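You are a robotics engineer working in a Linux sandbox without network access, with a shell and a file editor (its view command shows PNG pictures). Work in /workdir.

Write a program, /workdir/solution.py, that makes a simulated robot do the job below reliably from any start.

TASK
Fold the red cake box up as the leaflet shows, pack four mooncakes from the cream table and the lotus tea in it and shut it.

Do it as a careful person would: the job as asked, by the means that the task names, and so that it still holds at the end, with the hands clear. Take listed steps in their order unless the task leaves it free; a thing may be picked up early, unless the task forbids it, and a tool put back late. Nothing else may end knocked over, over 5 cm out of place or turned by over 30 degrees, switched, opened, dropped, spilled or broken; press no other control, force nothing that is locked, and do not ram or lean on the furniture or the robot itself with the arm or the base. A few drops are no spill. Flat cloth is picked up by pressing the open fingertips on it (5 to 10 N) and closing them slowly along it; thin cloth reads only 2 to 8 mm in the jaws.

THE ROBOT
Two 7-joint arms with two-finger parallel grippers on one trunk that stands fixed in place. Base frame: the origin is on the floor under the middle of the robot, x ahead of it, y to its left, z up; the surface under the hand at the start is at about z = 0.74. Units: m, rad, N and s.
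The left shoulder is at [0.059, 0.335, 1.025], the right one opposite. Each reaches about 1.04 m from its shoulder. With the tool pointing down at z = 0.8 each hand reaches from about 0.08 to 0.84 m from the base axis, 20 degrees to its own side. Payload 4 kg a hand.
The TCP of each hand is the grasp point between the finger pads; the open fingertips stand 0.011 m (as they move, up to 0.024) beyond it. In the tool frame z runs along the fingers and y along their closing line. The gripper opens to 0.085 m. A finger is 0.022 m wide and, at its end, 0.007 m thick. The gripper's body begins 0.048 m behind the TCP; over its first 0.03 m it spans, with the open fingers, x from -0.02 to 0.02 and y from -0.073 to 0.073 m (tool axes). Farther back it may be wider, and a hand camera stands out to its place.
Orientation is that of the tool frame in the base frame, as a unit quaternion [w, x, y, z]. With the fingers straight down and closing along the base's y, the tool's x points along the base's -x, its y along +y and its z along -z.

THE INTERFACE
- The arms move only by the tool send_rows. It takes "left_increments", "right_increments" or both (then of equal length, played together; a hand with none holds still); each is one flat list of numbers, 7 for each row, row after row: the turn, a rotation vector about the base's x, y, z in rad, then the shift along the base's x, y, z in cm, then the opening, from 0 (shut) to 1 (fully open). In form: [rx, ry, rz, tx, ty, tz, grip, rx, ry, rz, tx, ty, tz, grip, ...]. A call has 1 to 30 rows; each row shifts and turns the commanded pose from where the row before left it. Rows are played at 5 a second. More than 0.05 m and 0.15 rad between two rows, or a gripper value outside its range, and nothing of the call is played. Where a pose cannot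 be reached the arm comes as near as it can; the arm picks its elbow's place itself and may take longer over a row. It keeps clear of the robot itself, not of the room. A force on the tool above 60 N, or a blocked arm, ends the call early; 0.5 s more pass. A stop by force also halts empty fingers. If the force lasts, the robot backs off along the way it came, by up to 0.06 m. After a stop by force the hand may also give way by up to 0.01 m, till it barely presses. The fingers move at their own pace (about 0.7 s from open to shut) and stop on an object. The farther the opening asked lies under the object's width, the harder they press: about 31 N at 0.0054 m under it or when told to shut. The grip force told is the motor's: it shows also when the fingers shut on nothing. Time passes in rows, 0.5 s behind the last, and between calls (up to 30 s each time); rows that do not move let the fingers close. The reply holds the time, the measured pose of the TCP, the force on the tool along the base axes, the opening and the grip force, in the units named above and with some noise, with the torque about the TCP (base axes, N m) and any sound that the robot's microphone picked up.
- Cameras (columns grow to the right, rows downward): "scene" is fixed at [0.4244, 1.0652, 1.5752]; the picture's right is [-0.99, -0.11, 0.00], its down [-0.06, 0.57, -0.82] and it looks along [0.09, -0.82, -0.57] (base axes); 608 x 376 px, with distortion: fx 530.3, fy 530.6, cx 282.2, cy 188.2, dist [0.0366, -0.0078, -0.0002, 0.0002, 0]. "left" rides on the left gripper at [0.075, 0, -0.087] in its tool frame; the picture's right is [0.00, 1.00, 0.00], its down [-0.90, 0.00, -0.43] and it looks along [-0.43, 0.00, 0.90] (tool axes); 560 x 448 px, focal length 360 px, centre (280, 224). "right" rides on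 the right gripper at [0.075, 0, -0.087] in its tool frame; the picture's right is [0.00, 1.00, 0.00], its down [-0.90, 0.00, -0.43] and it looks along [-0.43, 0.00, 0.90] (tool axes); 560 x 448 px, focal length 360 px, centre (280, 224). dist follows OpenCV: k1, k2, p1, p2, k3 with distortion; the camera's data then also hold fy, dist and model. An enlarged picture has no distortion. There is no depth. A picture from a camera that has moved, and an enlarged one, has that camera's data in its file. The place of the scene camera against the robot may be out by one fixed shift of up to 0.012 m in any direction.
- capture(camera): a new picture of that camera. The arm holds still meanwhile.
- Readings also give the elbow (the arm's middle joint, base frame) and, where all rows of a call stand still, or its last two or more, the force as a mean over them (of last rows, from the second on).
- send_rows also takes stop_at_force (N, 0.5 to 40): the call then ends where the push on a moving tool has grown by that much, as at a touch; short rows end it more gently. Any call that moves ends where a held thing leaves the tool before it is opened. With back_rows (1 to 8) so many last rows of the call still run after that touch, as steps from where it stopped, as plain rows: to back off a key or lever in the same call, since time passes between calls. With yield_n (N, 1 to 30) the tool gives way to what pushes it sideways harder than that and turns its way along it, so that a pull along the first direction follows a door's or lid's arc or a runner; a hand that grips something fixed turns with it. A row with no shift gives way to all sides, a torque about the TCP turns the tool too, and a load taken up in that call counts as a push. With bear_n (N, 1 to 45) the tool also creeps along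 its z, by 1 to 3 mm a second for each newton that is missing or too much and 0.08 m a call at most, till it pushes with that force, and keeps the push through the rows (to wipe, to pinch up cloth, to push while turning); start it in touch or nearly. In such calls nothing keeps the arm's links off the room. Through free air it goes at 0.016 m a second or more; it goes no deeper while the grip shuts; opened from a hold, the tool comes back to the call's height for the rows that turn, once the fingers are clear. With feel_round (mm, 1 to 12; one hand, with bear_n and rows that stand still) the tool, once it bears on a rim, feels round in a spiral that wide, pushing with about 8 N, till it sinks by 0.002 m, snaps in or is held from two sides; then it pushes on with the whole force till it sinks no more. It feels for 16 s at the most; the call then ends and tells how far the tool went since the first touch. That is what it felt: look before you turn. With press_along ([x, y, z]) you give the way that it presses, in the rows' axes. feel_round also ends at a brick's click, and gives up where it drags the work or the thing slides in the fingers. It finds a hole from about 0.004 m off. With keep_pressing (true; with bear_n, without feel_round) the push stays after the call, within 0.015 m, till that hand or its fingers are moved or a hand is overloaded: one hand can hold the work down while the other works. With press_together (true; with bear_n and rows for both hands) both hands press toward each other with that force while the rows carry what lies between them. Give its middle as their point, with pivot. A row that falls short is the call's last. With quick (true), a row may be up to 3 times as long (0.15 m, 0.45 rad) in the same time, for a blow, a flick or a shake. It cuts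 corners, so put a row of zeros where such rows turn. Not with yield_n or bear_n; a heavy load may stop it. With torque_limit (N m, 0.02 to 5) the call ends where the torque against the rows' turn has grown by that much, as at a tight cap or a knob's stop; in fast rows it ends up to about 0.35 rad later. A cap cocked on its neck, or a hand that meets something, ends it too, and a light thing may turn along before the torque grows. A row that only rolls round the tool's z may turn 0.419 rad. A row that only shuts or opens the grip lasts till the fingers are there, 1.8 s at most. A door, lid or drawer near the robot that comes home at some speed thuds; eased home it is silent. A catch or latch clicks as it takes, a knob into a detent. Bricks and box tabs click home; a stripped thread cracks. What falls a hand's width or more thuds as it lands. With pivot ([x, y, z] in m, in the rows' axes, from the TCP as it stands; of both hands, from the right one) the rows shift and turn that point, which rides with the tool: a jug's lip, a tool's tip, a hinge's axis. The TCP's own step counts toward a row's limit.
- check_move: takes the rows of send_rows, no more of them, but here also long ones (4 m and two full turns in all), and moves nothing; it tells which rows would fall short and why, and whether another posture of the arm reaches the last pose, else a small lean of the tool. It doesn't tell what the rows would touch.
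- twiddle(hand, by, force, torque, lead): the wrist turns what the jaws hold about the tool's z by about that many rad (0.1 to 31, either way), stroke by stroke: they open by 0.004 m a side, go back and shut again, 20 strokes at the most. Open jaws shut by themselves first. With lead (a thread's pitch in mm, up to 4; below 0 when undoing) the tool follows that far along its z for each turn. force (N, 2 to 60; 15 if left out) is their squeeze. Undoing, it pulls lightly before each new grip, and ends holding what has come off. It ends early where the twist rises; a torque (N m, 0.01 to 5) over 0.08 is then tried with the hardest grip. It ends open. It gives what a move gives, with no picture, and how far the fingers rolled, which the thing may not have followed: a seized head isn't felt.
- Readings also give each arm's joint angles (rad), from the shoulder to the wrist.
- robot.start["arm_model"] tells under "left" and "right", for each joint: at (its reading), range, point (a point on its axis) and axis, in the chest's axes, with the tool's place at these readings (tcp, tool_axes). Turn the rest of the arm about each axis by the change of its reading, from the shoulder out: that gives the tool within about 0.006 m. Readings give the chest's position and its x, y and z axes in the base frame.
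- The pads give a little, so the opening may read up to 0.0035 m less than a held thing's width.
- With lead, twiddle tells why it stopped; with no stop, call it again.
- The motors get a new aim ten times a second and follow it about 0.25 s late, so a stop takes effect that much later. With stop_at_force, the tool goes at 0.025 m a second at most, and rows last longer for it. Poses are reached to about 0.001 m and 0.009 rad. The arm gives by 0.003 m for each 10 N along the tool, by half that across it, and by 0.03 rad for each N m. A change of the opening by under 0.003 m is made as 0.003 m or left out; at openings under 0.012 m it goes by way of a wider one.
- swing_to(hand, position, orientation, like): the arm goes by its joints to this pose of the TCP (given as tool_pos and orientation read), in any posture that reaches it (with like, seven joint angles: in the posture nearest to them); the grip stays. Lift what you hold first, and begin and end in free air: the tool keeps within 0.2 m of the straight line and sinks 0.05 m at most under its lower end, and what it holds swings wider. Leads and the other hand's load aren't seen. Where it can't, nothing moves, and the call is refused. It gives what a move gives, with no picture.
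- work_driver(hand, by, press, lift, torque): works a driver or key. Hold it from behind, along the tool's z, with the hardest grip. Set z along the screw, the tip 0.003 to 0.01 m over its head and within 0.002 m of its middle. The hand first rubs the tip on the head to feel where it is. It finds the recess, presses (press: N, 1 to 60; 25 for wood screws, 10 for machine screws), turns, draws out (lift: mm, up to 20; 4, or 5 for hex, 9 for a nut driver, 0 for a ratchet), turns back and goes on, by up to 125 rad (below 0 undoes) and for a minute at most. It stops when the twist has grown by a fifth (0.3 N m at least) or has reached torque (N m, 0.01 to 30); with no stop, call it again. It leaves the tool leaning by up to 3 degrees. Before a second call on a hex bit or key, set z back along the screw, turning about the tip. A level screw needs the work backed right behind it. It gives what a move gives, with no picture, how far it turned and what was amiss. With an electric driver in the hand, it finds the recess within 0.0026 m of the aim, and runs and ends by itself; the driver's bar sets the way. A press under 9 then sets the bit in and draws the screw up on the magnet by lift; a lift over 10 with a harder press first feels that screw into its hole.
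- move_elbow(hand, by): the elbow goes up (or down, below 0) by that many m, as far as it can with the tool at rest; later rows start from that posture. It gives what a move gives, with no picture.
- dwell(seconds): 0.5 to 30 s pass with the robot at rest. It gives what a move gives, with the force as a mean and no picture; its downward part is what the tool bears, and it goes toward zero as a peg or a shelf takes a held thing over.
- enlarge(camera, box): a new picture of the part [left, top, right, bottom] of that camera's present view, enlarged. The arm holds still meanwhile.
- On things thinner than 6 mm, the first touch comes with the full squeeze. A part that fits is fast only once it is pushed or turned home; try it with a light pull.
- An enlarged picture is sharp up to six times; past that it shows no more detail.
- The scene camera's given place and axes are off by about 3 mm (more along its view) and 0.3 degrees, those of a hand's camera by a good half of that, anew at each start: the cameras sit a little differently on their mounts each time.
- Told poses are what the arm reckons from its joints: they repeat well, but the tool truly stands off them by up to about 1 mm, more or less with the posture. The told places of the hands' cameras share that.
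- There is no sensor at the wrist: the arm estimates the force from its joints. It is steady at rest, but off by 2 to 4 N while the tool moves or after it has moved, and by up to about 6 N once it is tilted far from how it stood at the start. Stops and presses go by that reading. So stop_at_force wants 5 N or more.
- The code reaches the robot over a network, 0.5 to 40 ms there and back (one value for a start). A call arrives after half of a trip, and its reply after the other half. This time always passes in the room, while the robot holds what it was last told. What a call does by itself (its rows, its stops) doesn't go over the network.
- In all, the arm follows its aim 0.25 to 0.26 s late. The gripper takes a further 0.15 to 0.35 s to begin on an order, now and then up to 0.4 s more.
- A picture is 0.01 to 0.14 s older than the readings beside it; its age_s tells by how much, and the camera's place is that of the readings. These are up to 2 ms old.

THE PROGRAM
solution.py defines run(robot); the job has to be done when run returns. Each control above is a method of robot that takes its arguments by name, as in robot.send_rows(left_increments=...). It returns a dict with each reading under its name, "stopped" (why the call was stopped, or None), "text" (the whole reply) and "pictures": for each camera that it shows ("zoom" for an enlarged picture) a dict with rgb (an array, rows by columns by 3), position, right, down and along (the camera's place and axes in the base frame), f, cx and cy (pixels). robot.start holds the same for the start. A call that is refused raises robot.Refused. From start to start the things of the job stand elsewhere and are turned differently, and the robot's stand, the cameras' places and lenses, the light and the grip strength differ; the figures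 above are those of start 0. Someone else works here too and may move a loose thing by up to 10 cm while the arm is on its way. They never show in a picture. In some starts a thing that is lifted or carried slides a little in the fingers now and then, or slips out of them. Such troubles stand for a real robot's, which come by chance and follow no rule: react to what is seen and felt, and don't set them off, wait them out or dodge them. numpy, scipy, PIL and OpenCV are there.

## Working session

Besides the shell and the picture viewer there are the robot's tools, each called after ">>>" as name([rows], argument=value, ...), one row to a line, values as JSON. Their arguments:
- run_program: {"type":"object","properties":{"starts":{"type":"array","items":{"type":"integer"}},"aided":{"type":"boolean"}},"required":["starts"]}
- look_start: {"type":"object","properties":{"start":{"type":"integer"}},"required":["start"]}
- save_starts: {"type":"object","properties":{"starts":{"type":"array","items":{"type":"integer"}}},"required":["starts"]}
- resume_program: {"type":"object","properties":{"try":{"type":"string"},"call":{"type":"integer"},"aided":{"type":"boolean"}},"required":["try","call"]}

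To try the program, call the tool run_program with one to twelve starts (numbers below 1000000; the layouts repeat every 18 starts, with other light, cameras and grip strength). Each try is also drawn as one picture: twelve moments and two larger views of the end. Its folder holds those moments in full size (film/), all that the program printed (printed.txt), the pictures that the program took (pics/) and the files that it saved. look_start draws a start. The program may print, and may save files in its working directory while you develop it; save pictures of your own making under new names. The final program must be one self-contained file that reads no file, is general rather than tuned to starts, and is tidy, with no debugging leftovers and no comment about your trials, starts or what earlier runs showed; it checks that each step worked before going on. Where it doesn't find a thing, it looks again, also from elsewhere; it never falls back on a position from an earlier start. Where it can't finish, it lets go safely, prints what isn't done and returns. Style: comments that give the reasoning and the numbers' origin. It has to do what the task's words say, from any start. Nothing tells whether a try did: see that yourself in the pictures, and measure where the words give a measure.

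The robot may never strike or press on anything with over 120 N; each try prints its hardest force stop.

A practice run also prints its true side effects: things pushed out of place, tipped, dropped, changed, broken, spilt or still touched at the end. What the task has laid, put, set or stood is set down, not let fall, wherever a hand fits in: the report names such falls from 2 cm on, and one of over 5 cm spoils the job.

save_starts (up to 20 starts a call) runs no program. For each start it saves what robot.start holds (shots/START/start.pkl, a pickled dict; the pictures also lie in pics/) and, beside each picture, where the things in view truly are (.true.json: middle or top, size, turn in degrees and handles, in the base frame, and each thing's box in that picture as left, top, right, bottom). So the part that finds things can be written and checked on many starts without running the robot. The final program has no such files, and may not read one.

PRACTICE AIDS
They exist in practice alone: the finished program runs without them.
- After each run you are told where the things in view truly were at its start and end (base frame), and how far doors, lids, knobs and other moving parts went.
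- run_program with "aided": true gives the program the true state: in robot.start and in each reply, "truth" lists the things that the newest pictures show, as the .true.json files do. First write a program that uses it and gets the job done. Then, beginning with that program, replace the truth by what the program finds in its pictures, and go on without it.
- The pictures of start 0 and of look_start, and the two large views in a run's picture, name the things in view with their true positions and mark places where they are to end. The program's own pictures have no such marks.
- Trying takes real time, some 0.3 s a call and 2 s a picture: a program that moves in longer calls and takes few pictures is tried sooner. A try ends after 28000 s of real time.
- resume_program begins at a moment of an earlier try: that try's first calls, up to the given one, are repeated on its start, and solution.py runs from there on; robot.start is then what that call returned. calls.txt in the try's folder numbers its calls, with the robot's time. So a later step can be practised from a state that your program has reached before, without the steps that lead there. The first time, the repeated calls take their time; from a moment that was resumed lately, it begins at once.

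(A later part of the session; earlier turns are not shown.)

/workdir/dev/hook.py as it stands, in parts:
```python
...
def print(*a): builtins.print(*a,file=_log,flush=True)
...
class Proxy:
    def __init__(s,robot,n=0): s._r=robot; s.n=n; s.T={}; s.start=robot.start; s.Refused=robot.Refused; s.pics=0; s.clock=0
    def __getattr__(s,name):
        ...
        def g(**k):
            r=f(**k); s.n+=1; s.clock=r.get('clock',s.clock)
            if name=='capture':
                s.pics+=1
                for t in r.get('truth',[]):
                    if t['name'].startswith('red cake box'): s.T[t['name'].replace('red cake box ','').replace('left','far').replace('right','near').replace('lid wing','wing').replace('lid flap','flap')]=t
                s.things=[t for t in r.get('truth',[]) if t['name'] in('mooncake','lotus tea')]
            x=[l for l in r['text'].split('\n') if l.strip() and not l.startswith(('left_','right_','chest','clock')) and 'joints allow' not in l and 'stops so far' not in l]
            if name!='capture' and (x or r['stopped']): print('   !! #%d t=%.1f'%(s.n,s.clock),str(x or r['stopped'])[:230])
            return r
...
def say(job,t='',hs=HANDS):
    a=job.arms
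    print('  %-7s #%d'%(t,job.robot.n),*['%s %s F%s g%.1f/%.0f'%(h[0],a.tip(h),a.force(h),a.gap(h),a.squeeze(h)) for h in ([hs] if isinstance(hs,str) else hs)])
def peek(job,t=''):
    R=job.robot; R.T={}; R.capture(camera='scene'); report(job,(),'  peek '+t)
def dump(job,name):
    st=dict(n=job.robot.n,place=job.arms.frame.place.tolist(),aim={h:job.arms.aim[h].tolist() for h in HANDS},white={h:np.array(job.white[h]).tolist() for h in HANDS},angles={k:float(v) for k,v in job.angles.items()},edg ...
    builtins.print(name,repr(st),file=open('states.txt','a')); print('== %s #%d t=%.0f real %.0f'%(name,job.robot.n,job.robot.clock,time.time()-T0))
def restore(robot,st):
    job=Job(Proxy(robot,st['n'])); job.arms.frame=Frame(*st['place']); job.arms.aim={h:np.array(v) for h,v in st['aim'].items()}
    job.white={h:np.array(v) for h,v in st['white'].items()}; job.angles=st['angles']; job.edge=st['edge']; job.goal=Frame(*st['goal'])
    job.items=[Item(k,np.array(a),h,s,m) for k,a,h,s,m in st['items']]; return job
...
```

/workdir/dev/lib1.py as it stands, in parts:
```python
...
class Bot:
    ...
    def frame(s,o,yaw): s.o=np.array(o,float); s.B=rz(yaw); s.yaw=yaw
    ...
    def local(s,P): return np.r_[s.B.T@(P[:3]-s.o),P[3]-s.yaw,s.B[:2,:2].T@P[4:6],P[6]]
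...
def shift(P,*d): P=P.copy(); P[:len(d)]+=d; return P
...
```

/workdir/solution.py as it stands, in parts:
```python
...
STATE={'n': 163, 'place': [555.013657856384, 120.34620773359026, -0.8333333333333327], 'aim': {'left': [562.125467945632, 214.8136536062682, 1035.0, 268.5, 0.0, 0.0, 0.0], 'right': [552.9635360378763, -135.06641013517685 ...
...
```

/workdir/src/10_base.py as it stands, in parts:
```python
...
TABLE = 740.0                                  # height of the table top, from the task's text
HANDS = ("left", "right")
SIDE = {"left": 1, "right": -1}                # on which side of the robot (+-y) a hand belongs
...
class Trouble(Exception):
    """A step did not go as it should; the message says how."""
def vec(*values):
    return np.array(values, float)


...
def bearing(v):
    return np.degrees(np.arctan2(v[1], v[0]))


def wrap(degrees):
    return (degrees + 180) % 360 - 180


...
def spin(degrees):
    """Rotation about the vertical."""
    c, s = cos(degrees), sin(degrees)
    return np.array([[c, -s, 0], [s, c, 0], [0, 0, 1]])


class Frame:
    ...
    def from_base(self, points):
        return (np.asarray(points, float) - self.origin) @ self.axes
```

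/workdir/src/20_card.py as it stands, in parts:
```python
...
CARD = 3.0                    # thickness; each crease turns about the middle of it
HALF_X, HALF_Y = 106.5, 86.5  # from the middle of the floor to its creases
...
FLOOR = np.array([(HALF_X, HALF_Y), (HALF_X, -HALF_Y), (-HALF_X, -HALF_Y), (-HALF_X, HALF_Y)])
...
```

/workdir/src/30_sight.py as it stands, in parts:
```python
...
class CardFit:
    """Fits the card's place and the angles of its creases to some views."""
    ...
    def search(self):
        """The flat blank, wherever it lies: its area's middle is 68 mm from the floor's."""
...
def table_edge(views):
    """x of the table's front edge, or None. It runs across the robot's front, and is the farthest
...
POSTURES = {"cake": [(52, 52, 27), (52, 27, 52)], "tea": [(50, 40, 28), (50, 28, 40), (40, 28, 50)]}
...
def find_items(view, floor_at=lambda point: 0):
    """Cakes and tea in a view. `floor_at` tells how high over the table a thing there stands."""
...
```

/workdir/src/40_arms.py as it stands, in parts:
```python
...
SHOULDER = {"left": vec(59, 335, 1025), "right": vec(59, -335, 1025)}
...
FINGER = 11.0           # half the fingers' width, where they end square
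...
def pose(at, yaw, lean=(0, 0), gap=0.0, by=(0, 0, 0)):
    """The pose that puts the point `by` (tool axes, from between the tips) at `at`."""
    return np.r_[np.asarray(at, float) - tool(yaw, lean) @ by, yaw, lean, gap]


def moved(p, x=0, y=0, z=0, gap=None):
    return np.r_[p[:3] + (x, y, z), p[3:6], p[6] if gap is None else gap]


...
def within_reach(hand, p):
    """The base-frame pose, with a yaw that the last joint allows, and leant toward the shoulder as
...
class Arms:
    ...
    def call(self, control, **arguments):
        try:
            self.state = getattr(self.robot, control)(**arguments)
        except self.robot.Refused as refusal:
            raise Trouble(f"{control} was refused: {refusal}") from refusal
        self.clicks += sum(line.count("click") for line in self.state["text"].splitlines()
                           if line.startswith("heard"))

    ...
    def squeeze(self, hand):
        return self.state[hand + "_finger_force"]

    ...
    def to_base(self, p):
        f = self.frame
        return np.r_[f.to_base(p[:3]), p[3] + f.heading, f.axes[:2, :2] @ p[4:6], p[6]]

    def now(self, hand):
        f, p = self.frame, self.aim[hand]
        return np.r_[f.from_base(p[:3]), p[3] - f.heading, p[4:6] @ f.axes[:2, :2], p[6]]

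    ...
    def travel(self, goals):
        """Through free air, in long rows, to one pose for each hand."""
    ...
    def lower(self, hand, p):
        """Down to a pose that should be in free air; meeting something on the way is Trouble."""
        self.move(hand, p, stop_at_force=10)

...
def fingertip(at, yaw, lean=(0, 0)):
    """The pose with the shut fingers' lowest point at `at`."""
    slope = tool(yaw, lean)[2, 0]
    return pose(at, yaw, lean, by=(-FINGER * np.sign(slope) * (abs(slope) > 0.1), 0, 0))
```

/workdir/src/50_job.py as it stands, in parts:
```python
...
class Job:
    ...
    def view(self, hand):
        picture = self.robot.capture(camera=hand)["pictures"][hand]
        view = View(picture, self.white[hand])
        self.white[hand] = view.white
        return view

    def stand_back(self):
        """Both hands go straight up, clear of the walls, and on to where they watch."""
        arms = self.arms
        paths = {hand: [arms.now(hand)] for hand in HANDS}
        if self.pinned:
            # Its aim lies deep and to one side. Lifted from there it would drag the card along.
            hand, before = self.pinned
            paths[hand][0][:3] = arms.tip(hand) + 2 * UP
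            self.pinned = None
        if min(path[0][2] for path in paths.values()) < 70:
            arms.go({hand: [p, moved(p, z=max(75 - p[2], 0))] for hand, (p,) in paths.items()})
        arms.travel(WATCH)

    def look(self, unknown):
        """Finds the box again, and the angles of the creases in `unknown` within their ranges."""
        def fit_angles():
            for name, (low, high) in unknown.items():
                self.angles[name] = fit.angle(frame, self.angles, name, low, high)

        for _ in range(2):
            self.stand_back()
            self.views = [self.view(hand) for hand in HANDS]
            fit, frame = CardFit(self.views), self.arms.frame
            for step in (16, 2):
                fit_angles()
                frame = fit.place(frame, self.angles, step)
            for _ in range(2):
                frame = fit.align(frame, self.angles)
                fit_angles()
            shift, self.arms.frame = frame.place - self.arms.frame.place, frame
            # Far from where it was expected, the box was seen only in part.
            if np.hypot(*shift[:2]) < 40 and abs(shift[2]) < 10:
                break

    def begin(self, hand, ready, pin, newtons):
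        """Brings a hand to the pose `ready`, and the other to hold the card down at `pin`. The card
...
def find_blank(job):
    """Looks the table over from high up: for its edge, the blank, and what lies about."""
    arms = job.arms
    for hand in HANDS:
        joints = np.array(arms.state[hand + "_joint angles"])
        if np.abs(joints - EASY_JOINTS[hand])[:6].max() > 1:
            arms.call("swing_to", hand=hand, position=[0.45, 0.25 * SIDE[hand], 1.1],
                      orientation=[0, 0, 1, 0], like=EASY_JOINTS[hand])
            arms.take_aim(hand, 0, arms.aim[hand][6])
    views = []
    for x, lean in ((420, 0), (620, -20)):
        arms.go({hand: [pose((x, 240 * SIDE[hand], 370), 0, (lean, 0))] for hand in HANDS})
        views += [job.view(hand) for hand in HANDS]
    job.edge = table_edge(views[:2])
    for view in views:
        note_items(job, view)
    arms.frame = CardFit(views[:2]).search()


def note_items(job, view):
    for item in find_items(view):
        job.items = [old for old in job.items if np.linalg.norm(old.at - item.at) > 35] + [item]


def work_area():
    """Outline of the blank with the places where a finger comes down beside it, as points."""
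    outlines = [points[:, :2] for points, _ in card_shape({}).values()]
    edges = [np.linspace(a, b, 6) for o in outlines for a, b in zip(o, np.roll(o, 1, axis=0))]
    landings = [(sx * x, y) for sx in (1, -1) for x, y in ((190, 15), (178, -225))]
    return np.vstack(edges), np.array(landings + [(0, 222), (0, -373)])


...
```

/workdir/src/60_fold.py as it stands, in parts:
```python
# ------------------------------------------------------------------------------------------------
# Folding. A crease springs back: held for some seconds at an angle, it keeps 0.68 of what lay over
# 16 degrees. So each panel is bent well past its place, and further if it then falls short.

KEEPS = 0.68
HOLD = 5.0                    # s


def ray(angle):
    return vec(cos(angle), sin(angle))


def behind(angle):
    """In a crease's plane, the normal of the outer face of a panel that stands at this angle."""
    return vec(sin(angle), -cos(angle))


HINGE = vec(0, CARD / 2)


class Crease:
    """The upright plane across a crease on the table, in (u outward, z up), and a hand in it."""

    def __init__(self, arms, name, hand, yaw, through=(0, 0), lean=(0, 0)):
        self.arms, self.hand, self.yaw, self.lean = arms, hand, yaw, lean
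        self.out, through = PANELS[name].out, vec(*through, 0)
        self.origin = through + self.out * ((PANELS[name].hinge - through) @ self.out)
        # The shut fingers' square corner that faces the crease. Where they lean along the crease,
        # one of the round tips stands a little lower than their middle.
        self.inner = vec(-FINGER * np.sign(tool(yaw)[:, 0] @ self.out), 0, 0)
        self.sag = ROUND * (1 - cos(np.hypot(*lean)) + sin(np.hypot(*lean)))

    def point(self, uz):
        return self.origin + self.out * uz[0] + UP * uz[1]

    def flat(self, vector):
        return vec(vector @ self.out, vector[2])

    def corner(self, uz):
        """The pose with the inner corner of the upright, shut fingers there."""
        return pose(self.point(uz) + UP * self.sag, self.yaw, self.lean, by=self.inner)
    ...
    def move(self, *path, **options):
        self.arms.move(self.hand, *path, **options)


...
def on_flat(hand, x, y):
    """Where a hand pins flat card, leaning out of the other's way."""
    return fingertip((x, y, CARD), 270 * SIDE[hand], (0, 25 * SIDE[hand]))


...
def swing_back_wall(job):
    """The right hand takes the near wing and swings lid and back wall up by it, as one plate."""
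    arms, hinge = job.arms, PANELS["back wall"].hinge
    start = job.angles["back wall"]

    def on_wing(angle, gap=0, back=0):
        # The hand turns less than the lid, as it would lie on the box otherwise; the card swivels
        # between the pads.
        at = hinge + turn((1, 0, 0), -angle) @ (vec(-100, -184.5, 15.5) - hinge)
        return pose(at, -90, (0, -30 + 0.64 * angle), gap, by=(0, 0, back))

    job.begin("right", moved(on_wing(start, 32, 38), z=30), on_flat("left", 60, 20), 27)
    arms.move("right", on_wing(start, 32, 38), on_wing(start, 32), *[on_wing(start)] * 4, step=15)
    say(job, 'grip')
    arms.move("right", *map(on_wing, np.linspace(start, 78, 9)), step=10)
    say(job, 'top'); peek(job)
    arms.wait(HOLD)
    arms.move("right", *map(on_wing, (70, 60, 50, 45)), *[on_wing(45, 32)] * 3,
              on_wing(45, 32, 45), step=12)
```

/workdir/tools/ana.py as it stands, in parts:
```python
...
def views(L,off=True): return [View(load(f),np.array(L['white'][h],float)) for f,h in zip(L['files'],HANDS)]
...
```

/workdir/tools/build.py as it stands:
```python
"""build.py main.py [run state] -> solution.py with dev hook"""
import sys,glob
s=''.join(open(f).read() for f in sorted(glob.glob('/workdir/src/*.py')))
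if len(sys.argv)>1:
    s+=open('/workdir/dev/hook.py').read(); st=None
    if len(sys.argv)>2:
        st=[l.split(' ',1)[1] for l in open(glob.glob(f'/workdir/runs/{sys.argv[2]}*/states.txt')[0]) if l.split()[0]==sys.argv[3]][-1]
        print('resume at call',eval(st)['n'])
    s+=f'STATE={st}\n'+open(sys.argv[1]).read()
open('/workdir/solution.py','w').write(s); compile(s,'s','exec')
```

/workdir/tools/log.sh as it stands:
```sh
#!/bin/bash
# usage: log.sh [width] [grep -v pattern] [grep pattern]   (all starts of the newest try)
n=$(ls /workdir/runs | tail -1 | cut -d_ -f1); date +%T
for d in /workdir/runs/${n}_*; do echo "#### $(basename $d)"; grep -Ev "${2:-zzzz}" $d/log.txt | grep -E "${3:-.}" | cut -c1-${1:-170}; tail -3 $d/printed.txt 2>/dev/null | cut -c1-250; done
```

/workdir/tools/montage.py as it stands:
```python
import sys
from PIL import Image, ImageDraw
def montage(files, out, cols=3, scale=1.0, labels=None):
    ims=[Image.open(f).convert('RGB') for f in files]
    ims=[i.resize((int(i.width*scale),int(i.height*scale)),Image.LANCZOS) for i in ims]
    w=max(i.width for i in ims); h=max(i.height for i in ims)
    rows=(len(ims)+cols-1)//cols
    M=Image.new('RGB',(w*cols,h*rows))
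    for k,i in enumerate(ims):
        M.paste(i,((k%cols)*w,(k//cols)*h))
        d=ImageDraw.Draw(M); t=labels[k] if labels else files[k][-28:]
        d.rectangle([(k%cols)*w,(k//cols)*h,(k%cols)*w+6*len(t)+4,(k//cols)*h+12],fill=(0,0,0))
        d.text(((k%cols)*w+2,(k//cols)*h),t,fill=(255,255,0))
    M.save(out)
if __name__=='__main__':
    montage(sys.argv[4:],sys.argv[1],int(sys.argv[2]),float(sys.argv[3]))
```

View /workdir/runs/002_start14/pics/006_zoom.png

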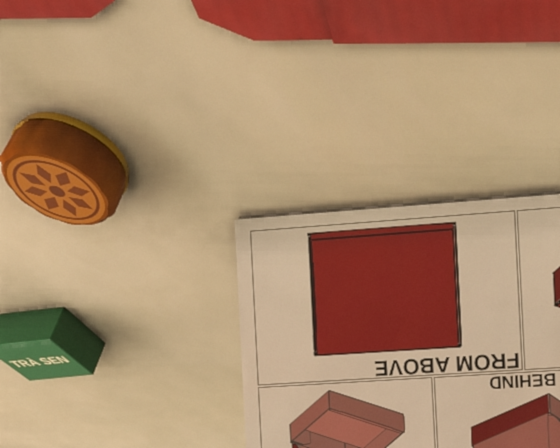

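View /workdir/runs/002_start14/pics/001_zoom.png

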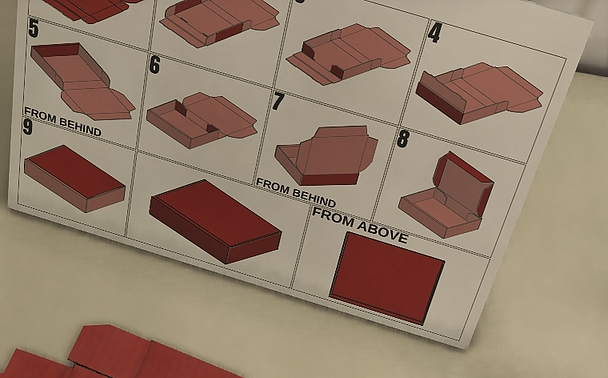

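```bash
cd /workdir; python3 - <<'E'
def sub(f,a,b):
    s=open(f).read(); assert s.count(a)==1,(f,a,s.count(a)); open(f,'w').write(s.replace(a,b))
sub('src/60_fold.py','(0, -30 + 0.64 * angle)','(0, -30 + 0.6 * angle)')
sub('src/60_fold.py','np.linspace(start, 78, 9)','np.linspace(start, 88, 10)')
sub('src/60_fold.py','''(70, 60, 50, 45)), *[on_wing(45, 32)] * 3,
              on_wing(45, 32, 45), step=12)''','''(80, 70, 60, 52)), *[on_wing(52, 32)] * 3,
              on_wing(52, 32, 45), step=12)''')
s=open('src/50_job.py').read()
i=s.index('def note_items'); j=s.index('def work_area')
s=s[:i]+s[j:]
s=s.replace('''        note_items(job, view)
''','''        job.note_items(view)
''').replace('''    arms.frame = CardFit(views[:2]).search()
''','').replace('''    job.edge = table_edge(views[:2])
''','''    job.edge = table_edge(views[:2])
    arms.frame = CardFit(views[:2]).search()
''').replace('''    def stand_back(self):''','''    def local(self, at):
        """A place on the table, from the base frame to the box's."""
        return self.arms.frame.from_base([*at[:2], TABLE])[:2]

    def floor_at(self, at):
        return CARD * np.all(np.abs(self.local(at)) < (HALF_X, HALF_Y))

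    def note_items(self, view):
        """Finds cakes and tea in the view, and keeps them in mind in place of older sightings."""
        seen = find_items(view, self.floor_at)
        self.items = seen + [old for old in self.items
                             if all(np.linalg.norm(old.at - new.at) > 35 for new in seen)]
        return seen

    def stand_back(self):''').replace('''abs(shift[2]) < 10:
                break
''','''abs(shift[2]) < 10:
                break
        self.seen = [item for view in self.views for item in self.note_items(view)]
''')
open('src/50_job.py','w').write(s)
open('src/70_pack.py','w').write('''# ------------------------------------------------------------------------------------------------
# Packing.

# The places keep 10 from each other and from where wings and flap come down. At the back the jaws
# close along Y and at the front along X, for there the open fingers find room. The back is filled
# first, and from the near side, so that no cake is carried over another.
Slot = namedtuple("Slot", "kind at axis")
SLOTS = [Slot("cake", vec(-58, -31), 0), Slot("cake", vec(58, -31), 0),
         Slot("cake", vec(-54, 38), 90), Slot("cake", vec(54, 38), 90), Slot("tea", vec(0, 0), 0)]
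WANTED = {"cake": 4, "tea": 1}
SQUASH = {"cake": 6.7, "tea": 2.5}   # asked under a thing's width for 5 N; a cake dents at 7
CARRY = 80                           # a carried thing's middle: 15 more than clears the walls
LANE = 170                           # X at which a hand passes between the lid and the leaflet


def slot_of(job, item):
    """The index of the slot in which the thing lies well, or None."""
    for k, slot in enumerate(SLOTS):
        if (item.kind == slot.kind and item.size == POSTURES[item.kind][0]
                and np.linalg.norm(job.local(item.at) - slot.at) < 12):
            return k
    return None


def choose_grip(job, hand, item):
    """The yaw at which the open fingers best fit beside the thing, and its width between them."""
    arms, at = job.arms, job.local(item.at)
    others = [job.local(o.at) for o in job.items if np.linalg.norm(o.at - item.at) > 35]
    walls = np.linspace(*FLOOR[[0, 1]], 30), np.linspace(*FLOOR[[1, 2]], 30)
    walls = np.vstack([*walls, -walls[0], -walls[1]])
    # With the camera away from the shoulder the hand can lean toward it without tilting the jaws.
    best = 180 * SIDE[hand] + bearing(item.at - SHOULDER[hand][:2]) - arms.frame.heading
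    if item.kind == "tea":
        grips = [(best + wrap(item.heading - arms.frame.heading + 90 * k - best),
                  item.size[1 - k % 2]) for k in range(4)]
    else:
        grips = [(best + a, item.size[0]) for a in range(-90, 91, 15)]

    def merit(grip):
        yaw, width = grip
        fingers = np.array([at + (spin(yaw) @ (x, y * (width / 2 + 20), 0))[:2]
                            for x in (-FINGER, 0, FINGER) for y in (-1, 1)])
        room = min([np.linalg.norm(fingers[:, None] - walls, axis=2).min() - 8]
                   + [np.linalg.norm(fingers - other, axis=1).min() - 30 for other in others])
        return min(room, 8) - 0.05 * abs(yaw - best) - 100 * (abs(yaw + arms.frame.heading) > 280)
    return max(grips, key=merit)


def by_pads(at, height, yaw, pitch, gap):
    """The pose with the pads' middle there, and the hand leaning by `pitch` away from its camera."""
    return pose((*at, height), yaw, pitch * ray(yaw), gap, by=(0, 0, -9))


def fetch(job, item, slot):
    arms, start = job.arms, job.local(item.at)
    hand = "left" if start[1] > 0 else "right"
    place_yaw = (180 + slot.axis) * SIDE[hand]

    def plan(item):
        """The thing is set down with the pitch that it was taken with, so that it stands level."""
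        yaw, width = choose_grip(job, hand, item)
        at = job.local(item.at)
        for pitch in np.arange(np.interp(at[0], (170, 230), (0, 12)), 26, 2):  # off the leaflet
            ends = [arms.to_base(by_pads(p, 14, a, pitch, width))
                    for p, a in ((at, yaw), (slot.at, place_yaw))]
            if all(np.abs(within_reach(hand, p) - p).max() < 2 for p in ends):
                break
        return at, yaw, pitch, width

    # Someone may shift the thing while the hand comes, so it is taken only once it was seen twice
    # in one place from close above.
    height = 130
    for _ in range(8):
        at, yaw, pitch, width = plan(item)
        over = by_pads(at, height, yaw, pitch, width + 22)
        if arms.now(hand)[2] > 250:
            arms.travel({hand: moved(over, z=arms.now(hand)[2] - over[2] - 50)})
        arms.move(hand, over)
        job.items = [o for o in job.items if o is not item]
        seen = [o for o in job.note_items(job.view(hand)) if o.kind == item.kind
                and np.linalg.norm(o.at - item.at) < 130 and slot_of(job, o) is None]
        if not seen and height == 220:
            raise Trouble(f"the {item.kind} is not where it was seen")
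        if not seen:
            height = 220
            continue
        before, item = item, min(seen, key=lambda o: np.linalg.norm(o.at - item.at))
        print('   item', height, item.kind, job.local(item.at), '%.0f' % item.heading, item.size, '%.2f' % item.match, 'yaw %.0f pitch %.0f' % (yaw, pitch), terr(job, item))
        if height == CARRY and np.linalg.norm(item.at - before.at) < 5:
            break
        height = CARRY
    at, yaw, pitch, width = plan(item)
    grip = width - SQUASH[item.kind]
    middle = item.size[2] / 2 + 1

    low = by_pads(at, job.floor_at(item.at) + middle, yaw, pitch, width + 22)
    arms.move(hand, moved(low, z=25), step=20)
    arms.lower(hand, low)
    job.items = [o for o in job.items if o is not item]
    arms.move(hand, *[moved(low, gap=grip)] * 4)
    say(job, 'grip', hand)
    if arms.squeeze(hand) < 2:
        raise Trouble(f"the jaws missed the {item.kind}")

    def aloft(at, yaw, pitch):
        return by_pads(at, CARRY, yaw, pitch, grip)

    way = [aloft(at, yaw, pitch)]
    if at[1] < -HALF_Y - 30:                       # round the raised lid
        way += [aloft((LANE, min(at[1], -340) if at[0] < LANE - 20 else at[1]), place_yaw, 0),
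                aloft((LANE, -90), place_yaw, 0), aloft((LANE - 30, slot.at[1]), place_yaw, pitch)]
    elif at[1] > HALF_Y + 40:
        way += [aloft((slot.at[0], HALF_Y + 40), place_yaw, pitch)]
    arms.move(hand, *way, aloft(slot.at, place_yaw, pitch), step=25, carrying=True)
    say(job, 'carried', hand)
    down = by_pads(slot.at, CARD + middle, place_yaw, pitch, grip)
    arms.move(hand, moved(down, z=10), moved(down, z=3), down, step=18, carrying=True)
    say(job, 'down', hand)
    down = moved(down, gap=width + 6)
    arms.move(hand, down, down, down, moved(down, z=70), step=25)


def pack(job):
    for _ in range(14):
        taken = {slot_of(job, item) for item in job.items}
        free = [slot for k, slot in enumerate(SLOTS) if k not in taken]
        if not free:
            return
        slot = free[0]
        loose = [item for item in job.items if item.kind == slot.kind and slot_of(job, item) is None]
        if not loose:
            raise Trouble(f"a {slot.kind} is missing")
        try:
            fetch(job, min(loose, key=lambda item: job.local(item.at)[1]), slot)
        except Trouble as trouble:
            print(f"Trouble with a {slot.kind}: {trouble}")
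        job.look({})
        print('   items', *['%s%s%s' % (i.kind[0], job.local(i.at), '' if i.size == POSTURES[i.kind][0] else i.size) for i in job.items], '| true', *[job.local(np.array(t['centre']) * 1000) for t in job.robot.things])


''')
open('dev/hook.py','a').write('''def terr(job,item):
    T=[t for t in job.robot.things if (t['name']=='mooncake')==(item.kind=='cake')]
    if not T: return ''
    t=min(T,key=lambda t:np.linalg.norm(np.array(t['centre'][:2])*1000-item.at))
    return 'err%s'%(item.at-np.array(t['centre'][:2])*1000)+(' %.0f'%((item.heading-t['yaw']+90)%180-90) if item.kind=='tea' else '')+(' tilt%d'%t['tilt'] if t['tilt'] else '')
''')
sub('dev/hook.py','''                s.things=[t for t in r.get('truth',[]) if t['name'] in('mooncake','lotus tea')]''','''                new=[t for t in r.get('truth',[]) if t['name'] in('mooncake','lotus tea')]
                s.things=new+[t for t in s.things if s.clock==s.tclock and all(np.linalg.norm(np.subtract(t['centre'],u['centre']))>.01 for u in new)]; s.tclock=s.clock''')
sub('dev/hook.py','s.pics=0; s.clock=0','s.pics=0; s.clock=0; s.things=[]; s.tclock=-1')
sub('dev/hook.py',"s.things=new+[t for t in s.things if s.clock==s.tclock and","s.things=new+[t for t in s.things if s.clock-s.tclock<1 and")
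E
cat > dev/m3.py <<'E'
def run(robot):
    job=restore(robot,STATE)
    try:
        swing_back_wall(job); job.look({'back wall':(0,70),'lid':(-20,30)}); dump(job,'back')
        pack(job); dump(job,'packed')
    except Trouble as e:
        print('TROUBLE',e); say(job); peek(job)
E
python3 tools/build.py dev/m3.py 049_start4 flaps
```

```text
resume at call 264
```

>>> resume_program(try="049_start4", call=264, aided=true)

```text
start 4: the program ran to its end; ended at 499 s after 8 calls; force stops 0; side effects: cake box is still touched; cake box right dust is still touched; picture: runs/050_start4/film.png
truly, at the start (base frame, m): red cake box middle [0.594, 0.08, 0.741], turned 148.0 degrees; mooncake middle [0.439, 0.343, 0.753], turned -73.0 degrees; red cake box inside top [0.594, 0.079, 0.743], turned 148.0 degrees; mooncake middle [0.855, -0.206, 0.753], turned -147.0 degrees; mooncake middle [0.713, -0.195, 0.753], turned 132.0 degrees; mooncake middle [0.71, 0.326, 0.753], turned -102.0 degrees; lotus tea middle [0.822, -0.33, 0.754], turned 105.0 degrees; red cake box right front ear middle [0.545, 0.245, 0.741], turned to -0.0 degrees (shut 90.0, open 0.0); red cake box right side middle [0.484, 0.15, 0.741], turned to 0.0 degrees (shut 90.0, open 0.0); red cake box front wall middle [0.654, 0.174, 0.741], turned to -0.0 degrees (shut 90.0, open 0.0); red cake box wall top middle [0.669, 0.197, 0.741], turned to -0.0 degrees (shut 90.0, open 0.0); red cake box right back ear middle [0.425, 0.057, 0.741], turned to 0.0 degrees (shut 90.0, open 0.0); red cake box inner wall middle [0.683, 0.22, 0.741], turned to -0.0 degrees (shut 90.0, open 0.0); red cake box back wall middle [0.535, -0.013, 0.741], turned to -0.0 degrees (shut 90.0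, open 0.0); red cake box right lid wing middle [0.375, -0.04, 0.741], turned to 0.0 degrees (shut 90.0, open 0.0); red cake box left front ear middle [0.765, 0.105, 0.741], turned to -0.0 degrees (shut 90.0, open 0.0)
truly, at the end (base frame, m): red cake box middle [0.562, 0.128, 0.742], turned 177.0 degrees; mooncake middle [0.439, 0.343, 0.753], turned -73.0 degrees; red cake box inside top [0.562, 0.126, 0.743], turned 177.0 degrees; mooncake middle [0.855, -0.206, 0.753], turned -147.0 degrees; mooncake middle [0.713, -0.195, 0.753], turned 132.0 degrees; mooncake middle [0.71, 0.326, 0.753], turned -102.0 degrees; lotus tea middle [0.822, -0.33, 0.754], turned 105.0 degrees; red cake box right lid wing middle [0.454, 0.018, 0.873], turned to 88.6 degrees (shut 90.0, open 0.0); red cake box left side middle [0.669, 0.121, 0.766], turned to 88.9 degrees (shut 90.0, open 0.0); red cake box inner wall middle [0.567, 0.207, 0.767], turned to 95.6 degrees (shut 90.0, open 0.0); red cake box front wall middle [0.568, 0.214, 0.766], turned to 89.4 degrees (shut 90.0, open 0.0); red cake box wall top middle [0.567, 0.211, 0.79], turned to 83.5 degrees (shut 90.0, open 0.0); red cake box right back ear middle [0.478, 0.049, 0.766], turned to 89.7 degrees (shut 90.0, open 0.0); red cake box left back ear middle [0.637, 0.04, 0.766], turned to 90.3 degrees (shut 90.0, open 0.0); red cake box lid middle [0.555, -0.004, 0.862], turned to -13.9 degrees (shut 90.0, open 0.0); red cake box back wall middle [0.557, 0.036, 0.765], turned to 78.3 degrees (shut 90.0, open 0.0)
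truly, parts that move: red cake box right front ear turns from 90 (shut) to 0 (open) degrees: -0 at the start, -0 to -0 on the way, -0 at the end; red cake box right side turns from 90 (shut) to 0 (open) degrees: 0 at the start, 0 to 88.9 on the way, 88.9 at the end; red cake box front wall turns from 90 (shut) to 0 (open) degrees: -0 at the start, -0 to 90.2 on the way, 89.4 at the end; red cake box wall top turns from 90 (shut) to 0 (open) degrees: -0 at the start, -0 to 83.5 on the way, 83.5 at the end; red cake box right back ear turns from 90 (shut) to 0 (open) degrees: 0 at the start, -5.7 to 153.8 on the way, 89.7 at the end; red cake box inner wall turns from 90 (shut) to 0 (open) degrees: -0 at the start, -0 to 95.6 on the way, 95.6 at the end; red cake box back wall turns from 90 (shut) to 0 (open) degrees: -0 at the start, -0 to 78.3 on the way, 78.3 at the end; red cake box right lid wing turns from 90 (shut) to 0 (open) degrees: 0 at the start, 0 to 153.7 on the way, 88.6 at the end
```

```bash
cd /workdir; tools/log.sh 220
```

```text
02:24:43
#### 050_start4
  grip    #270 l [61.4 11.3  6.6] F[-0.9  1.  26.5] g0.0/24 r [-101.2 -183.    15.1] F[-0.7  2.3  1.1] g2.9/29
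   !! #271 t=499.5 ['right hand out of reach, approached as far as the arm can: row 18 (row 18: the arm would meet the other arm; short by 0.006 m and 0.035 rad)']
TROUBLE a pose was out of reach
          #271 l [62.4 14.   6.8] F[ 1.3  3.1 25. ] g0.0/24 r [-105.5  -92.9  100.8] F[-5.6 -7.6 -2.8] g3.1/29
  peek  #272 t=500 p1 [561.4 120.3  -1.1] err[-0.6 -7.7  1.9] (wt 84) (iw 96) (bw 78) (l -14)
```

```bash
cd /workdir; cat > dev/m3.py <<'E'
def el(job):
    s=job.arms.state; print(*['%s elbow %s q %s'%(h,np.array(s[h+'_elbow'])*1000,np.round(np.array(s[h+'_joint angles'])*57.3)) for h in HANDS])
def run(robot):
    job=restore(robot,STATE); el(job)
    try:
        swing_back_wall(job)
    except Trouble as e:
        print('TROUBLE',e); el(job)
        for h in HANDS:
            job.arms.call('move_elbow',hand=h,by=0.3); el(job); say(job)
        peek(job)
E
python3 tools/build.py dev/m3.py 049_start4 flaps
```

```text
resume at call 264
```

>>> resume_program(try="049_start4", call=264)

```text
start 4: the program ran to its end; ended at 502 s after 10 calls; force stops 0; side effects: cake box is still touched; cake box right dust is still touched; picture: runs/051_start4/film.png
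truly, at the start (base frame, m): red cake box middle [0.594, 0.08, 0.741], turned 148.0 degrees; mooncake middle [0.439, 0.343, 0.753], turned -73.0 degrees; red cake box inside top [0.594, 0.079, 0.743], turned 148.0 degrees; mooncake middle [0.855, -0.206, 0.753], turned -147.0 degrees; mooncake middle [0.713, -0.195, 0.753], turned 132.0 degrees; mooncake middle [0.71, 0.326, 0.753], turned -102.0 degrees; lotus tea middle [0.822, -0.33, 0.754], turned 105.0 degrees; red cake box right front ear middle [0.545, 0.245, 0.741], turned to -0.0 degrees (shut 90.0, open 0.0); red cake box right side middle [0.484, 0.15, 0.741], turned to 0.0 degrees (shut 90.0, open 0.0); red cake box front wall middle [0.654, 0.174, 0.741], turned to -0.0 degrees (shut 90.0, open 0.0); red cake box wall top middle [0.669, 0.197, 0.741], turned to -0.0 degrees (shut 90.0, open 0.0); red cake box right back ear middle [0.425, 0.057, 0.741], turned to 0.0 degrees (shut 90.0, open 0.0); red cake box inner wall middle [0.683, 0.22, 0.741], turned to -0.0 degrees (shut 90.0, open 0.0); red cake box back wall middle [0.535, -0.013, 0.741], turned to -0.0 degrees (shut 90.0, open 0.0); red cake box right lid wing middle [0.375, -0.04, 0.741], turned to 0.0 degrees (shut 90.0, open 0.0); red cake box left front ear middle [0.765, 0.105, 0.741], turned to -0.0 degrees (shut 90.0, open 0.0)
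truly, at the end (base frame, m): red cake box middle [0.562, 0.126, 0.741], turned 178.0 degrees; mooncake middle [0.439, 0.343, 0.753], turned -73.0 degrees; red cake box inside top [0.562, 0.124, 0.743], turned 178.0 degrees; mooncake middle [0.855, -0.206, 0.753], turned -147.0 degrees; mooncake middle [0.713, -0.195, 0.753], turned 132.0 degrees; mooncake middle [0.71, 0.326, 0.753], turned -102.0 degrees; lotus tea middle [0.822, -0.33, 0.754], turned 105.0 degrees; red cake box right lid wing middle [0.455, 0.018, 0.874], turned to 89.4 degrees (shut 90.0, open 0.0); red cake box left side middle [0.669, 0.121, 0.766], turned to 88.9 degrees (shut 90.0, open 0.0); red cake box inner wall middle [0.566, 0.206, 0.767], turned to 95.6 degrees (shut 90.0, open 0.0); red cake box front wall middle [0.566, 0.213, 0.766], turned to 89.4 degrees (shut 90.0, open 0.0); red cake box wall top middle [0.566, 0.209, 0.79], turned to 83.5 degrees (shut 90.0, open 0.0); red cake box right back ear middle [0.479, 0.046, 0.766], turned to 89.7 degrees (shut 90.0, open 0.0); red cake box left back ear middle [0.639, 0.039, 0.766], turned to 90.3 degrees (shut 90.0, open 0.0); red cake box lid middle [0.557, -0.002, 0.863], turned to -13.5 degrees (shut 90.0, open 0.0); red cake box back wall middle [0.558, 0.035, 0.765], turned to 79.7 degrees (shut 90.0, open 0.0)
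truly, parts that move: red cake box right front ear turns from 90 (shut) to 0 (open) degrees: -0 at the start, -0 to -0 on the way, -0 at the end; red cake box right side turns from 90 (shut) to 0 (open) degrees: 0 at the start, 0 to 88.9 on the way, 88.9 at the end; red cake box front wall turns from 90 (shut) to 0 (open) degrees: -0 at the start, -0 to 89.4 on the way, 89.4 at the end; red cake box wall top turns from 90 (shut) to 0 (open) degrees: -0 at the start, -0 to 83.5 on the way, 83.5 at the end; red cake box right back ear turns from 90 (shut) to 0 (open) degrees: 0 at the start, 0 to 89.7 on the way, 89.7 at the end; red cake box inner wall turns from 90 (shut) to 0 (open) degrees: -0 at the start, -0 to 95.6 on the way, 95.6 at the end; red cake box back wall turns from 90 (shut) to 0 (open) degrees: -0 at the start, -0 to 79.8 on the way, 79.7 at the end; red cake box right lid wing turns from 90 (shut) to 0 (open) degrees: 0 at the start, 0 to 89.9 on the way, 89.4 at the end
```

```bash
cd /workdir; tools/log.sh 220
```

```text
02:26:30
#### 051_start4
left elbow [ 250.   209.8 1380. ] q [ 34.  32.  40.  67. -20.  88. -87.] right elbow [ 240.  -141.  1355.1] q [ 48.  38.  56.  63. -30.  93. -92.]
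  grip    #270 l [61.8 11.5  6.8] F[ 1.1  1.8 25.7] g0.0/24 r [-100.8 -183.8   15.5] F[-1.5  2.8  0.8] g2.9/29
   !! #271 t=499.3 ['right hand out of reach, approached as far as the arm can: row 18 (row 18: the arm would meet the other arm; short by 0.006 m and 0.035 rad)']
TROUBLE a pose was out of reach
left elbow [ 395.   235.1 1260.7] q [ 17.  56.  21.  81. -53.  57. -58.] right elbow [ 360.  -143.  1253.1] q [ 33.  58. -40.  62.  41.  90.  18.]
   !! #272 t=500.3 ['left hand out of reach, approached as far as the arm can: row 1']
left elbow [ 397.1  255.  1266.1] q [ 13.  55.  14.  81. -48.  54. -61.] right elbow [ 360.  -143.3 1254.1] q [ 33.  58. -40.  62.  41.  90.  18.]
          #272 l [62.1 13.4  6.7] F[ 0.5  3.5 25.5] g0.0/24 r [-104.   -93.   101.7] F[-4.9 -6.4 -0.1] g3.1/29
   !! #273 t=501.8 ['right hand out of reach, approached as far as the arm can: row 1']
left elbow [ 397.1  256.  1265.9] q [ 13.  55.  14.  81. -48.  54. -61.] right elbow [ 317.9 -115.  1278. ] q [ 41.  53. -19.  62.  26.  84.  27.]
          #273 l [62.1 13.6  6.7] F[ 0.5  3.4 25.6] g0.0/23 r [-104.1  -92.9  101.7] F[-4.1 -6.5  0.1] g3.1/29
  peek  #274 t=502 p1 [561.4 120.3  -1.1]
```

```bash
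cd /workdir; python3 - <<'E'
def sub(f,a,b):
    s=open(f).read(); assert s.count(a)==1,(f,a,s.count(a)); open(f,'w').write(s.replace(a,b))
sub('src/60_fold.py','on_flat("left", 60, 20), 27)','fingertip((60, 20, CARD), 90, (0, 20)),\n              27)')
sub('src/60_fold.py',"say(job, 'top'); peek(job)","say(job, 'top'); peek(job); el(job)")
E
cat >> dev/hook.py <<'E'
def el(job):
    s=job.arms.state; print(*['%s elbow %s q %s'%(h,np.array(s[h+'_elbow'])*1000,np.round(np.array(s[h+'_joint angles'])*57.3)) for h in HANDS])
E
cat > dev/m3.py <<'E'
def run(robot):
    job=restore(robot,STATE)
    try:
        swing_back_wall(job); job.look({'back wall':(0,70),'lid':(-20,30)}); dump(job,'back')
        pack(job); dump(job,'packed')
    except Trouble as e:
        print('TROUBLE',e); say(job); peek(job); el(job)
E
python3 tools/build.py dev/m3.py 049_start4 flaps
```

```text
resume at call 264
```

>>> resume_program(try="049_start4", call=264, aided=true)

```text
start 4: the program ran to its end; ended at 660 s after 139 calls; force stops 0; side effects: mooncake broken; picture: runs/052_start4/film.png
truly, at the start (base frame, m): red cake box middle [0.594, 0.08, 0.741], turned 148.0 degrees; mooncake middle [0.439, 0.343, 0.753], turned -73.0 degrees; red cake box inside top [0.594, 0.079, 0.743], turned 148.0 degrees; mooncake middle [0.855, -0.206, 0.753], turned -147.0 degrees; mooncake middle [0.713, -0.195, 0.753], turned 132.0 degrees; mooncake middle [0.71, 0.326, 0.753], turned -102.0 degrees; lotus tea middle [0.822, -0.33, 0.754], turned 105.0 degrees; red cake box right front ear middle [0.545, 0.245, 0.741], turned to -0.0 degrees (shut 90.0, open 0.0); red cake box right side middle [0.484, 0.15, 0.741], turned to 0.0 degrees (shut 90.0, open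 0.0); red cake box front wall middle [0.654, 0.174, 0.741], turned to -0.0 degrees (shut 90.0, open 0.0); red cake box wall top middle [0.669, 0.197, 0.741], turned to -0.0 degrees (shut 90.0, open 0.0); red cake box right back ear middle [0.425, 0.057, 0.741], turned to 0.0 degrees (shut 90.0, open 0.0); red cake box inner wall middle [0.683, 0.22, 0.741], turned to -0.0 degrees (shut 90.0, open 0.0); red cake box back wall middle [0.535, -0.013, 0.741], turned to -0.0 degrees (shut 90.0, open 0.0); red cake box right lid wing middle [0.375, -0.04, 0.741], turned to 0.0 degrees (shut 90.0, open 0.0); red cake box left front ear middle [0.765, 0.105, 0.741], turned to -0.0 degrees (shut 90.0, open 0.0)
truly, at the end (base frame, m): red cake box middle [0.564, 0.124, 0.741], turned 178.0 degrees; mooncake middle [0.504, 0.091, 0.754], turned -157.0 degrees; red cake box inside top [0.564, 0.122, 0.743], turned 178.0 degrees; mooncake middle [0.506, 0.092, 0.779], turned 118.0 degrees; mooncake middle [0.439, 0.343, 0.753], turned -73.0 degrees; mooncake middle [0.71, 0.326, 0.753], turned -102.0 degrees; lotus tea middle [0.822, -0.33, 0.754], turned 105.0 degrees; red cake box lid flap middle [0.557, -0.127, 0.887], turned to 66.9 degrees (shut 90.0, open 0.0); red cake box lid middle [0.559, -0.066, 0.819], turned to -0.3 degrees (shut 90.0, open 0.0); red cake box left lid wing middle [0.661, -0.061, 0.836], turned to 89.5 degrees (shut 90.0, open 0.0); red cake box right lid wing middle [0.457, -0.055, 0.836], turned to 89.0 degrees (shut 90.0, open 0.0); red cake box wall top middle [0.567, 0.208, 0.79], turned to 83.5 degrees (shut 90.0, open 0.0); red cake box inner wall middle [0.567, 0.204, 0.767], turned to 95.6 degrees (shut 90.0, open 0.0); red cake box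 front wall middle [0.567, 0.211, 0.766], turned to 89.4 degrees (shut 90.0, open 0.0); red cake box right side middle [0.458, 0.127, 0.766], turned to 89.0 degrees (shut 90.0, open 0.0); red cake box left side middle [0.671, 0.121, 0.766], turned to 88.9 degrees (shut 90.0, open 0.0)
truly, parts that move: red cake box right front ear turns from 90 (shut) to 0 (open) degrees: -0 at the start, -0 to -0 on the way, -0 at the end; red cake box right side turns from 90 (shut) to 0 (open) degrees: 0 at the start, 0 to 89 on the way, 89 at the end; red cake box front wall turns from 90 (shut) to 0 (open) degrees: -0 at the start, -0 to 89.4 on the way, 89.4 at the end; red cake box wall top turns from 90 (shut) to 0 (open) degrees: -0 at the start, -0 to 83.5 on the way, 83.5 at the end; red cake box right back ear turns from 90 (shut) to 0 (open) degrees: 0 at the start, 0 to 89.7 on the way, 85.5 at the end; red cake box inner wall turns from 90 (shut) to 0 (open) degrees: -0 at the start, -0 to 95.6 on the way, 95.6 at the end; red cake box back wall turns from 90 (shut) to 0 (open) degrees: -0 at the start, -0 to 86.7 on the way, 37 at the end; red cake box right lid wing turns from 90 (shut) to 0 (open) degrees: 0 at the start, 0 to 89.8 on the way, 89 at the end
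```

```bash
cd /workdir; tools/log.sh 220
```

```text
02:31:20
#### 052_start4
  grip    #269 l [61.9 11.1  6. ] F[-0.5  1.6 26.6] g0.0/23 r [-101.  -183.9   15.6] F[-1.   2.4 -0.8] g2.9/29
  top     #270 l [63.8 13.1  5.7] F[-0.1  5.  26.8] g0.0/24 r [-103.4  -78.6  102.6] F[-2.6 -6.2  0.7] g3.1/28
  peek  #271 t=499 p1 [561.4 120.3  -1.1] err[-1.6 -5.7  1.9] (wt 84) (iw 96) (bw 87) (l -14)
left elbow [ 440.   501.9 1084.9] q [-23.  83. -82.  78.  69.  67.  40.] right elbow [ 351.9 -105.  1226.8] q [ 39.  62. -37.  52.  41.  97.  20.]
look #277 t=514 p3 [563.9 120.8  -1.8] err[-1.1 -3.2  0.2] (wt 84) (iw 96) bw=38/? l=0/-0
== back #277 t=514 real 52
   item 130 cake [ 300.9 -317.1] 29 (52, 52, 27) 0.91 yaw -169 pitch 14 err[-0.5  0.2]
   item 80 cake [ 301.6 -318.5] 29 (52, 52, 27) 0.88 yaw -169 pitch 14 err[ 0.2 -1.2]
  grip    #285 r [ 304.6 -317.8    7.8] F[-0.4  0.3  3.6] g47.3/4
  carried #286 r [-56.4 -30.5  72.7] F[-0.2  1.   0.6] g47.3/4
  down    #287 r [-55.9 -30.8  10.6] F[-0.6 -0.3  3.9] g47.3/4
look #291 t=537 p7 [564.2 120.6  -1.8] err[-0.8 -3.4  0.2] (wt 84) (iw 96)
   items c[-72.4 -41.7](52, 27, 52) c[ 156.7 -308.8] c[141.3 208.6] t[ 271.2 -453. ] c[-114.4  217.4](52, 27, 52) | true [-59.2 -31.5] [-132.2  218.3] [ 158.8 -310.6] [139.2 210. ] [ 272.1 -442.1]
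   item 130 cake [ 158.5 -311.3] 2 (52, 52, 27) 0.91 yaw -166 pitch 0 err[-0.4 -0.7]
   item 80 cake [ 159.4 -311.5] 16 (52, 52, 27) 0.76 yaw -166 pitch 0 err[ 0.5 -0.9]
  grip    #299 r [ 159.3 -311.5    7. ] F[-0.3 -0.2 -0.6] g46.8/4
  carried #300 r [-57.  -31.2  71.6] F[ 0.2  0.  -0.7] g46.8/4
  down    #301 r [-54.4 -26.4  29.6] F[-2.8 -2.1 27.4] g48.5/10
look #305 t=558 p11 [564.1 120.3  -1.8] err[ 0.1 -3.7  0.2] (wt 84) (iw 96)
   items c[-79.9 -22.5] c[141.1 209. ] t[ 272.7 -446.1] c[-114.3  217.7](52, 27, 52) | true [-59.1 -31.2] [-57.1 -30.2] [-132.1  218.6] [139.3 210.2] [ 272.2 -441.8]
Trouble with a cake: the cake is not where it was seen
look #313 t=566 p15 [563.3 119.7  -1.5] err[-0.7 -4.3  0.5] (wt 84) (iw 96)
   items c[-79.1 -22.1] c[142.5 208.9] t[ 270.9 -447. ] c[-112.3  219. ](52, 27, 52) | true [-58.5 -30.2] [-56.6 -29.2] [-130.1  220. ] [141.2 210.1] [ 270.4 -442.8]
Trouble with a cake: the cake is not where it was seen
look #321 t=575 p19 [564.6 120.3  -2.2] err[ 0.6 -3.7 -0.2] (wt 84) (iw 96)
   items c[-80.8 -19.3] c[138.9 209.9] t[ 274.8 -444.5] c[-116.  217.](52, 27, 52) | true [-59.4 -31.6] [-57.4 -30.5] [-133.9  217.8] [137.6 211. ] [ 274.3 -440.3]
Trouble with a cake: the cake is not where it was seen
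   off [('left', array([ 1.5,  2.6, -0.8]))]
look #330 t=584 p23 [564.7 120.1  -2.2] err[ 0.7 -3.9 -0.2] (wt 84) (iw 96)
   items c[-83.8 -20.9] c[139.5 210.7] t[ 274.7 -444.3] c[-116.2  217.2](52, 27, 52) | true [-59.5 -31.3] [-57.6 -30.3] [-134.  218.] [137.4 211.3] [ 274.2 -440. ]
Trouble with a cake: the cake is not where it was seen
look #338 t=592 p27 [564.6 120.1  -2.1] err[ 0.6 -3.9 -0.1] (wt 84) (iw 96)
   items c[-80.8 -19.7] c[139.8 210.7] t[ 274.2 -444.6] c[-115.7  217.4](52, 27, 52) | true [-59.5 -31.3] [-57.5 -30.2] [-133.6  218.2] [137.9 211.1] [ 273.6 -440.4]
Trouble with a cake: the cake is not where it was seen
look #346 t=601 p31 [564.4 120.1  -2.1] err[ 0.4 -3.9 -0.1] (wt 84) (iw 96)
   items c[-80.9 -20.1] c[139.5 209.7] t[ 274.3 -444.6] c[-115.6  217.4](52, 27, 52) | true [-59.3 -31.2] [-57.4 -30.2] [-133.5  218.2] [138.  211.1] [ 273.8 -440.4]
Trouble with a cake: the cake is not where it was seen
look #354 t=610 p35 [564.6 119.4  -2.1] err[ 0.6 -4.6 -0.1] (wt 84) (iw 96)
   items c[-80. -21.] c[140.  210.6] t[ 274.1 -444. ] c[-115.8  218. ](52, 27, 52) | true [-59.5 -30.6] [-57.5 -29.6] [-133.6  218.8] [137.8 211.7] [ 273.6 -439.8]
Trouble with a cake: the cake is not where it was seen
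look #362 t=618 p39 [564.2 119.9  -1.8] err[ 0.2 -4.1  0.2] (wt 84) (iw 96)
   items c[-82.  -21.4] c[141.4 209.7] c[-114.2  216.7](52, 27, 52) t[ 272.6 -445.7] | true [-59.2 -30.9] [-57.3 -29.8] [-132.3  218.9] [139.2 210.6] [ 272.1 -441.5]
Trouble with a cake: the cake is not where it was seen
look #370 t=626 p43 [564.3 119.7  -1.7] err[ 0.3 -4.3  0.3] (wt 84) (iw 96)
   items c[-79.6 -22.4] c[140.7 209.9] c[-113.2  219.1](52, 27, 52) t[ 271.8 -445.9] | true [-59.4 -30.5] [-57.4 -29.5] [-132.1  219.4] [139.3 210.7] [ 271.3 -441.6]
   off [('right', array([0.4, 1.2, 2.3]))]
Trouble with a cake: the cake is not where it was seen
look #379 t=635 p47 [563.8 119.7  -1.7] err[-0.2 -4.3  0.3] (wt 84) (iw 96)
   items c[-79.9 -20.7] c[141.3 210.4] c[-113.6  217.6](52, 27, 52) t[ 272.3 -445.8] | true [-58.9 -30.5] [-56.9 -29.4] [-131.6  219.4] [139.8 210.7] [ 271.8 -441.6]
Trouble with a cake: the cake is not where it was seen
look #387 t=644 p51 [564.2 119.7  -1.7] err[ 0.2 -4.3  0.3] (wt 84) (iw 96)
   items c[-80.5 -21.3] c[140.8 210.2] c[-114.7  217.8](52, 27, 52) t[ 271.3 -446.2] | true [-59.3 -30.4] [-57.4 -29.4] [-131.6  219.6] [139.8 210.5] [ 270.8 -442. ]
Trouble with a cake: the cake is not where it was seen
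look #395 t=652 p55 [563.6 119.9  -1.6] err[-0.4 -4.1  0.4] (wt 84) (iw 96)
   items c[-77. -20.] c[141.7 209. ] c[-112.2  217.7](52, 27, 52) t[ 271.3 -446.9] | true [-58.7 -30.6] [-56.8 -29.5] [-130.7  219.5] [140.7 210. ] [ 270.8 -442.6]
Trouble with a cake: the cake is not where it was seen
look #403 t=660 p59 [563.7 120.1  -1.7] err[-0.3 -3.9  0.3] (wt 84) (iw 96)
   items c[-78.2 -20.6] c[141.6 209.4] c[-113.5  216.8](52, 27, 52) t[ 272.5 -446.2] | true [-58.8 -30.9] [-56.8 -29.8] [-131.4  219. ] [140.  210.3] [ 271.9 -442. ]
== packed #403 t=660 real 238
```

```bash
cd /workdir; ls runs/052_start4/pics | grep png | head -14 | tr '\n' ' '; P=runs/052_start4/pics; L=($(ls $P/*.png | grep -v 000_)); python3 tools/montage.py view/a.png 2 1 ${L[3]} ${L[4]} ${L[5]} ${L[6]}; cat tools/ana.py
```

```text
308_right.png 315_scene.png 320_left.png 321_right.png 324_right.png 326_right.png 335_left.png 336_right.png 339_right.png 341_right.png 349_left.png 350_right.png 354_right.png 356_right.png import sys,glob,json,time,pickle,os
sys.path.insert(0,'/workdir/tools'); from util import load
exec(''.join(open(f).read() for f in sorted(glob.glob('/workdir/src/[1-5]*.py'))))
np.set_printoptions(precision=1,suppress=True,linewidth=200)
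def looks(run):
    d=glob.glob(f'/workdir/runs/{run}*')[0]; fs=sorted(glob.glob(d+'/pics/*.png'),key=lambda f:int(os.path.basename(f).split('_')[0]))
    fs=[f for f in fs if not os.path.basename(f).startswith('000')]
    for l in open(d+'/looks.txt'):
        L=eval(l); pair=fs[L['pics']-2:L['pics']]
        if len(pair)==2 and pair[0].endswith('left.png') and pair[1].endswith('right.png'):
            L['files']=pair; L['tp']=vec(L['box'][0][0]*1000,L['box'][0][1]*1000,wrap(L['box'][1]-180))
            L['tang']={**L['angles'],**{k:v for k,v in L['true'].items() if v is not None}}
            yield L
def views(L,off=True): return [View(load(f),np.array(L['white'][h],float)) for f,h in zip(L['files'],HANDS)]
def overlay(v,f,frame,angles,scale=2):
    im=cv2.resize(load(f)['rgb'][...,::-1],None,fx=scale,fy=scale,interpolation=cv2.INTER_CUBIC).copy()
    for n,(P,nn) in card_shape(angles).items():
        P=frame.to_base(P); nn=frame.axes@nn; P=P+nn*1.5*np.sign(nn@(v.eye-P[0]))
        cv2.polylines(im,[np.int32(np.round(((v.pixels(P)+.5)*scale-.5)*16))],True,(0,255,0),1,cv2.LINE_AA,4)
    return im
```

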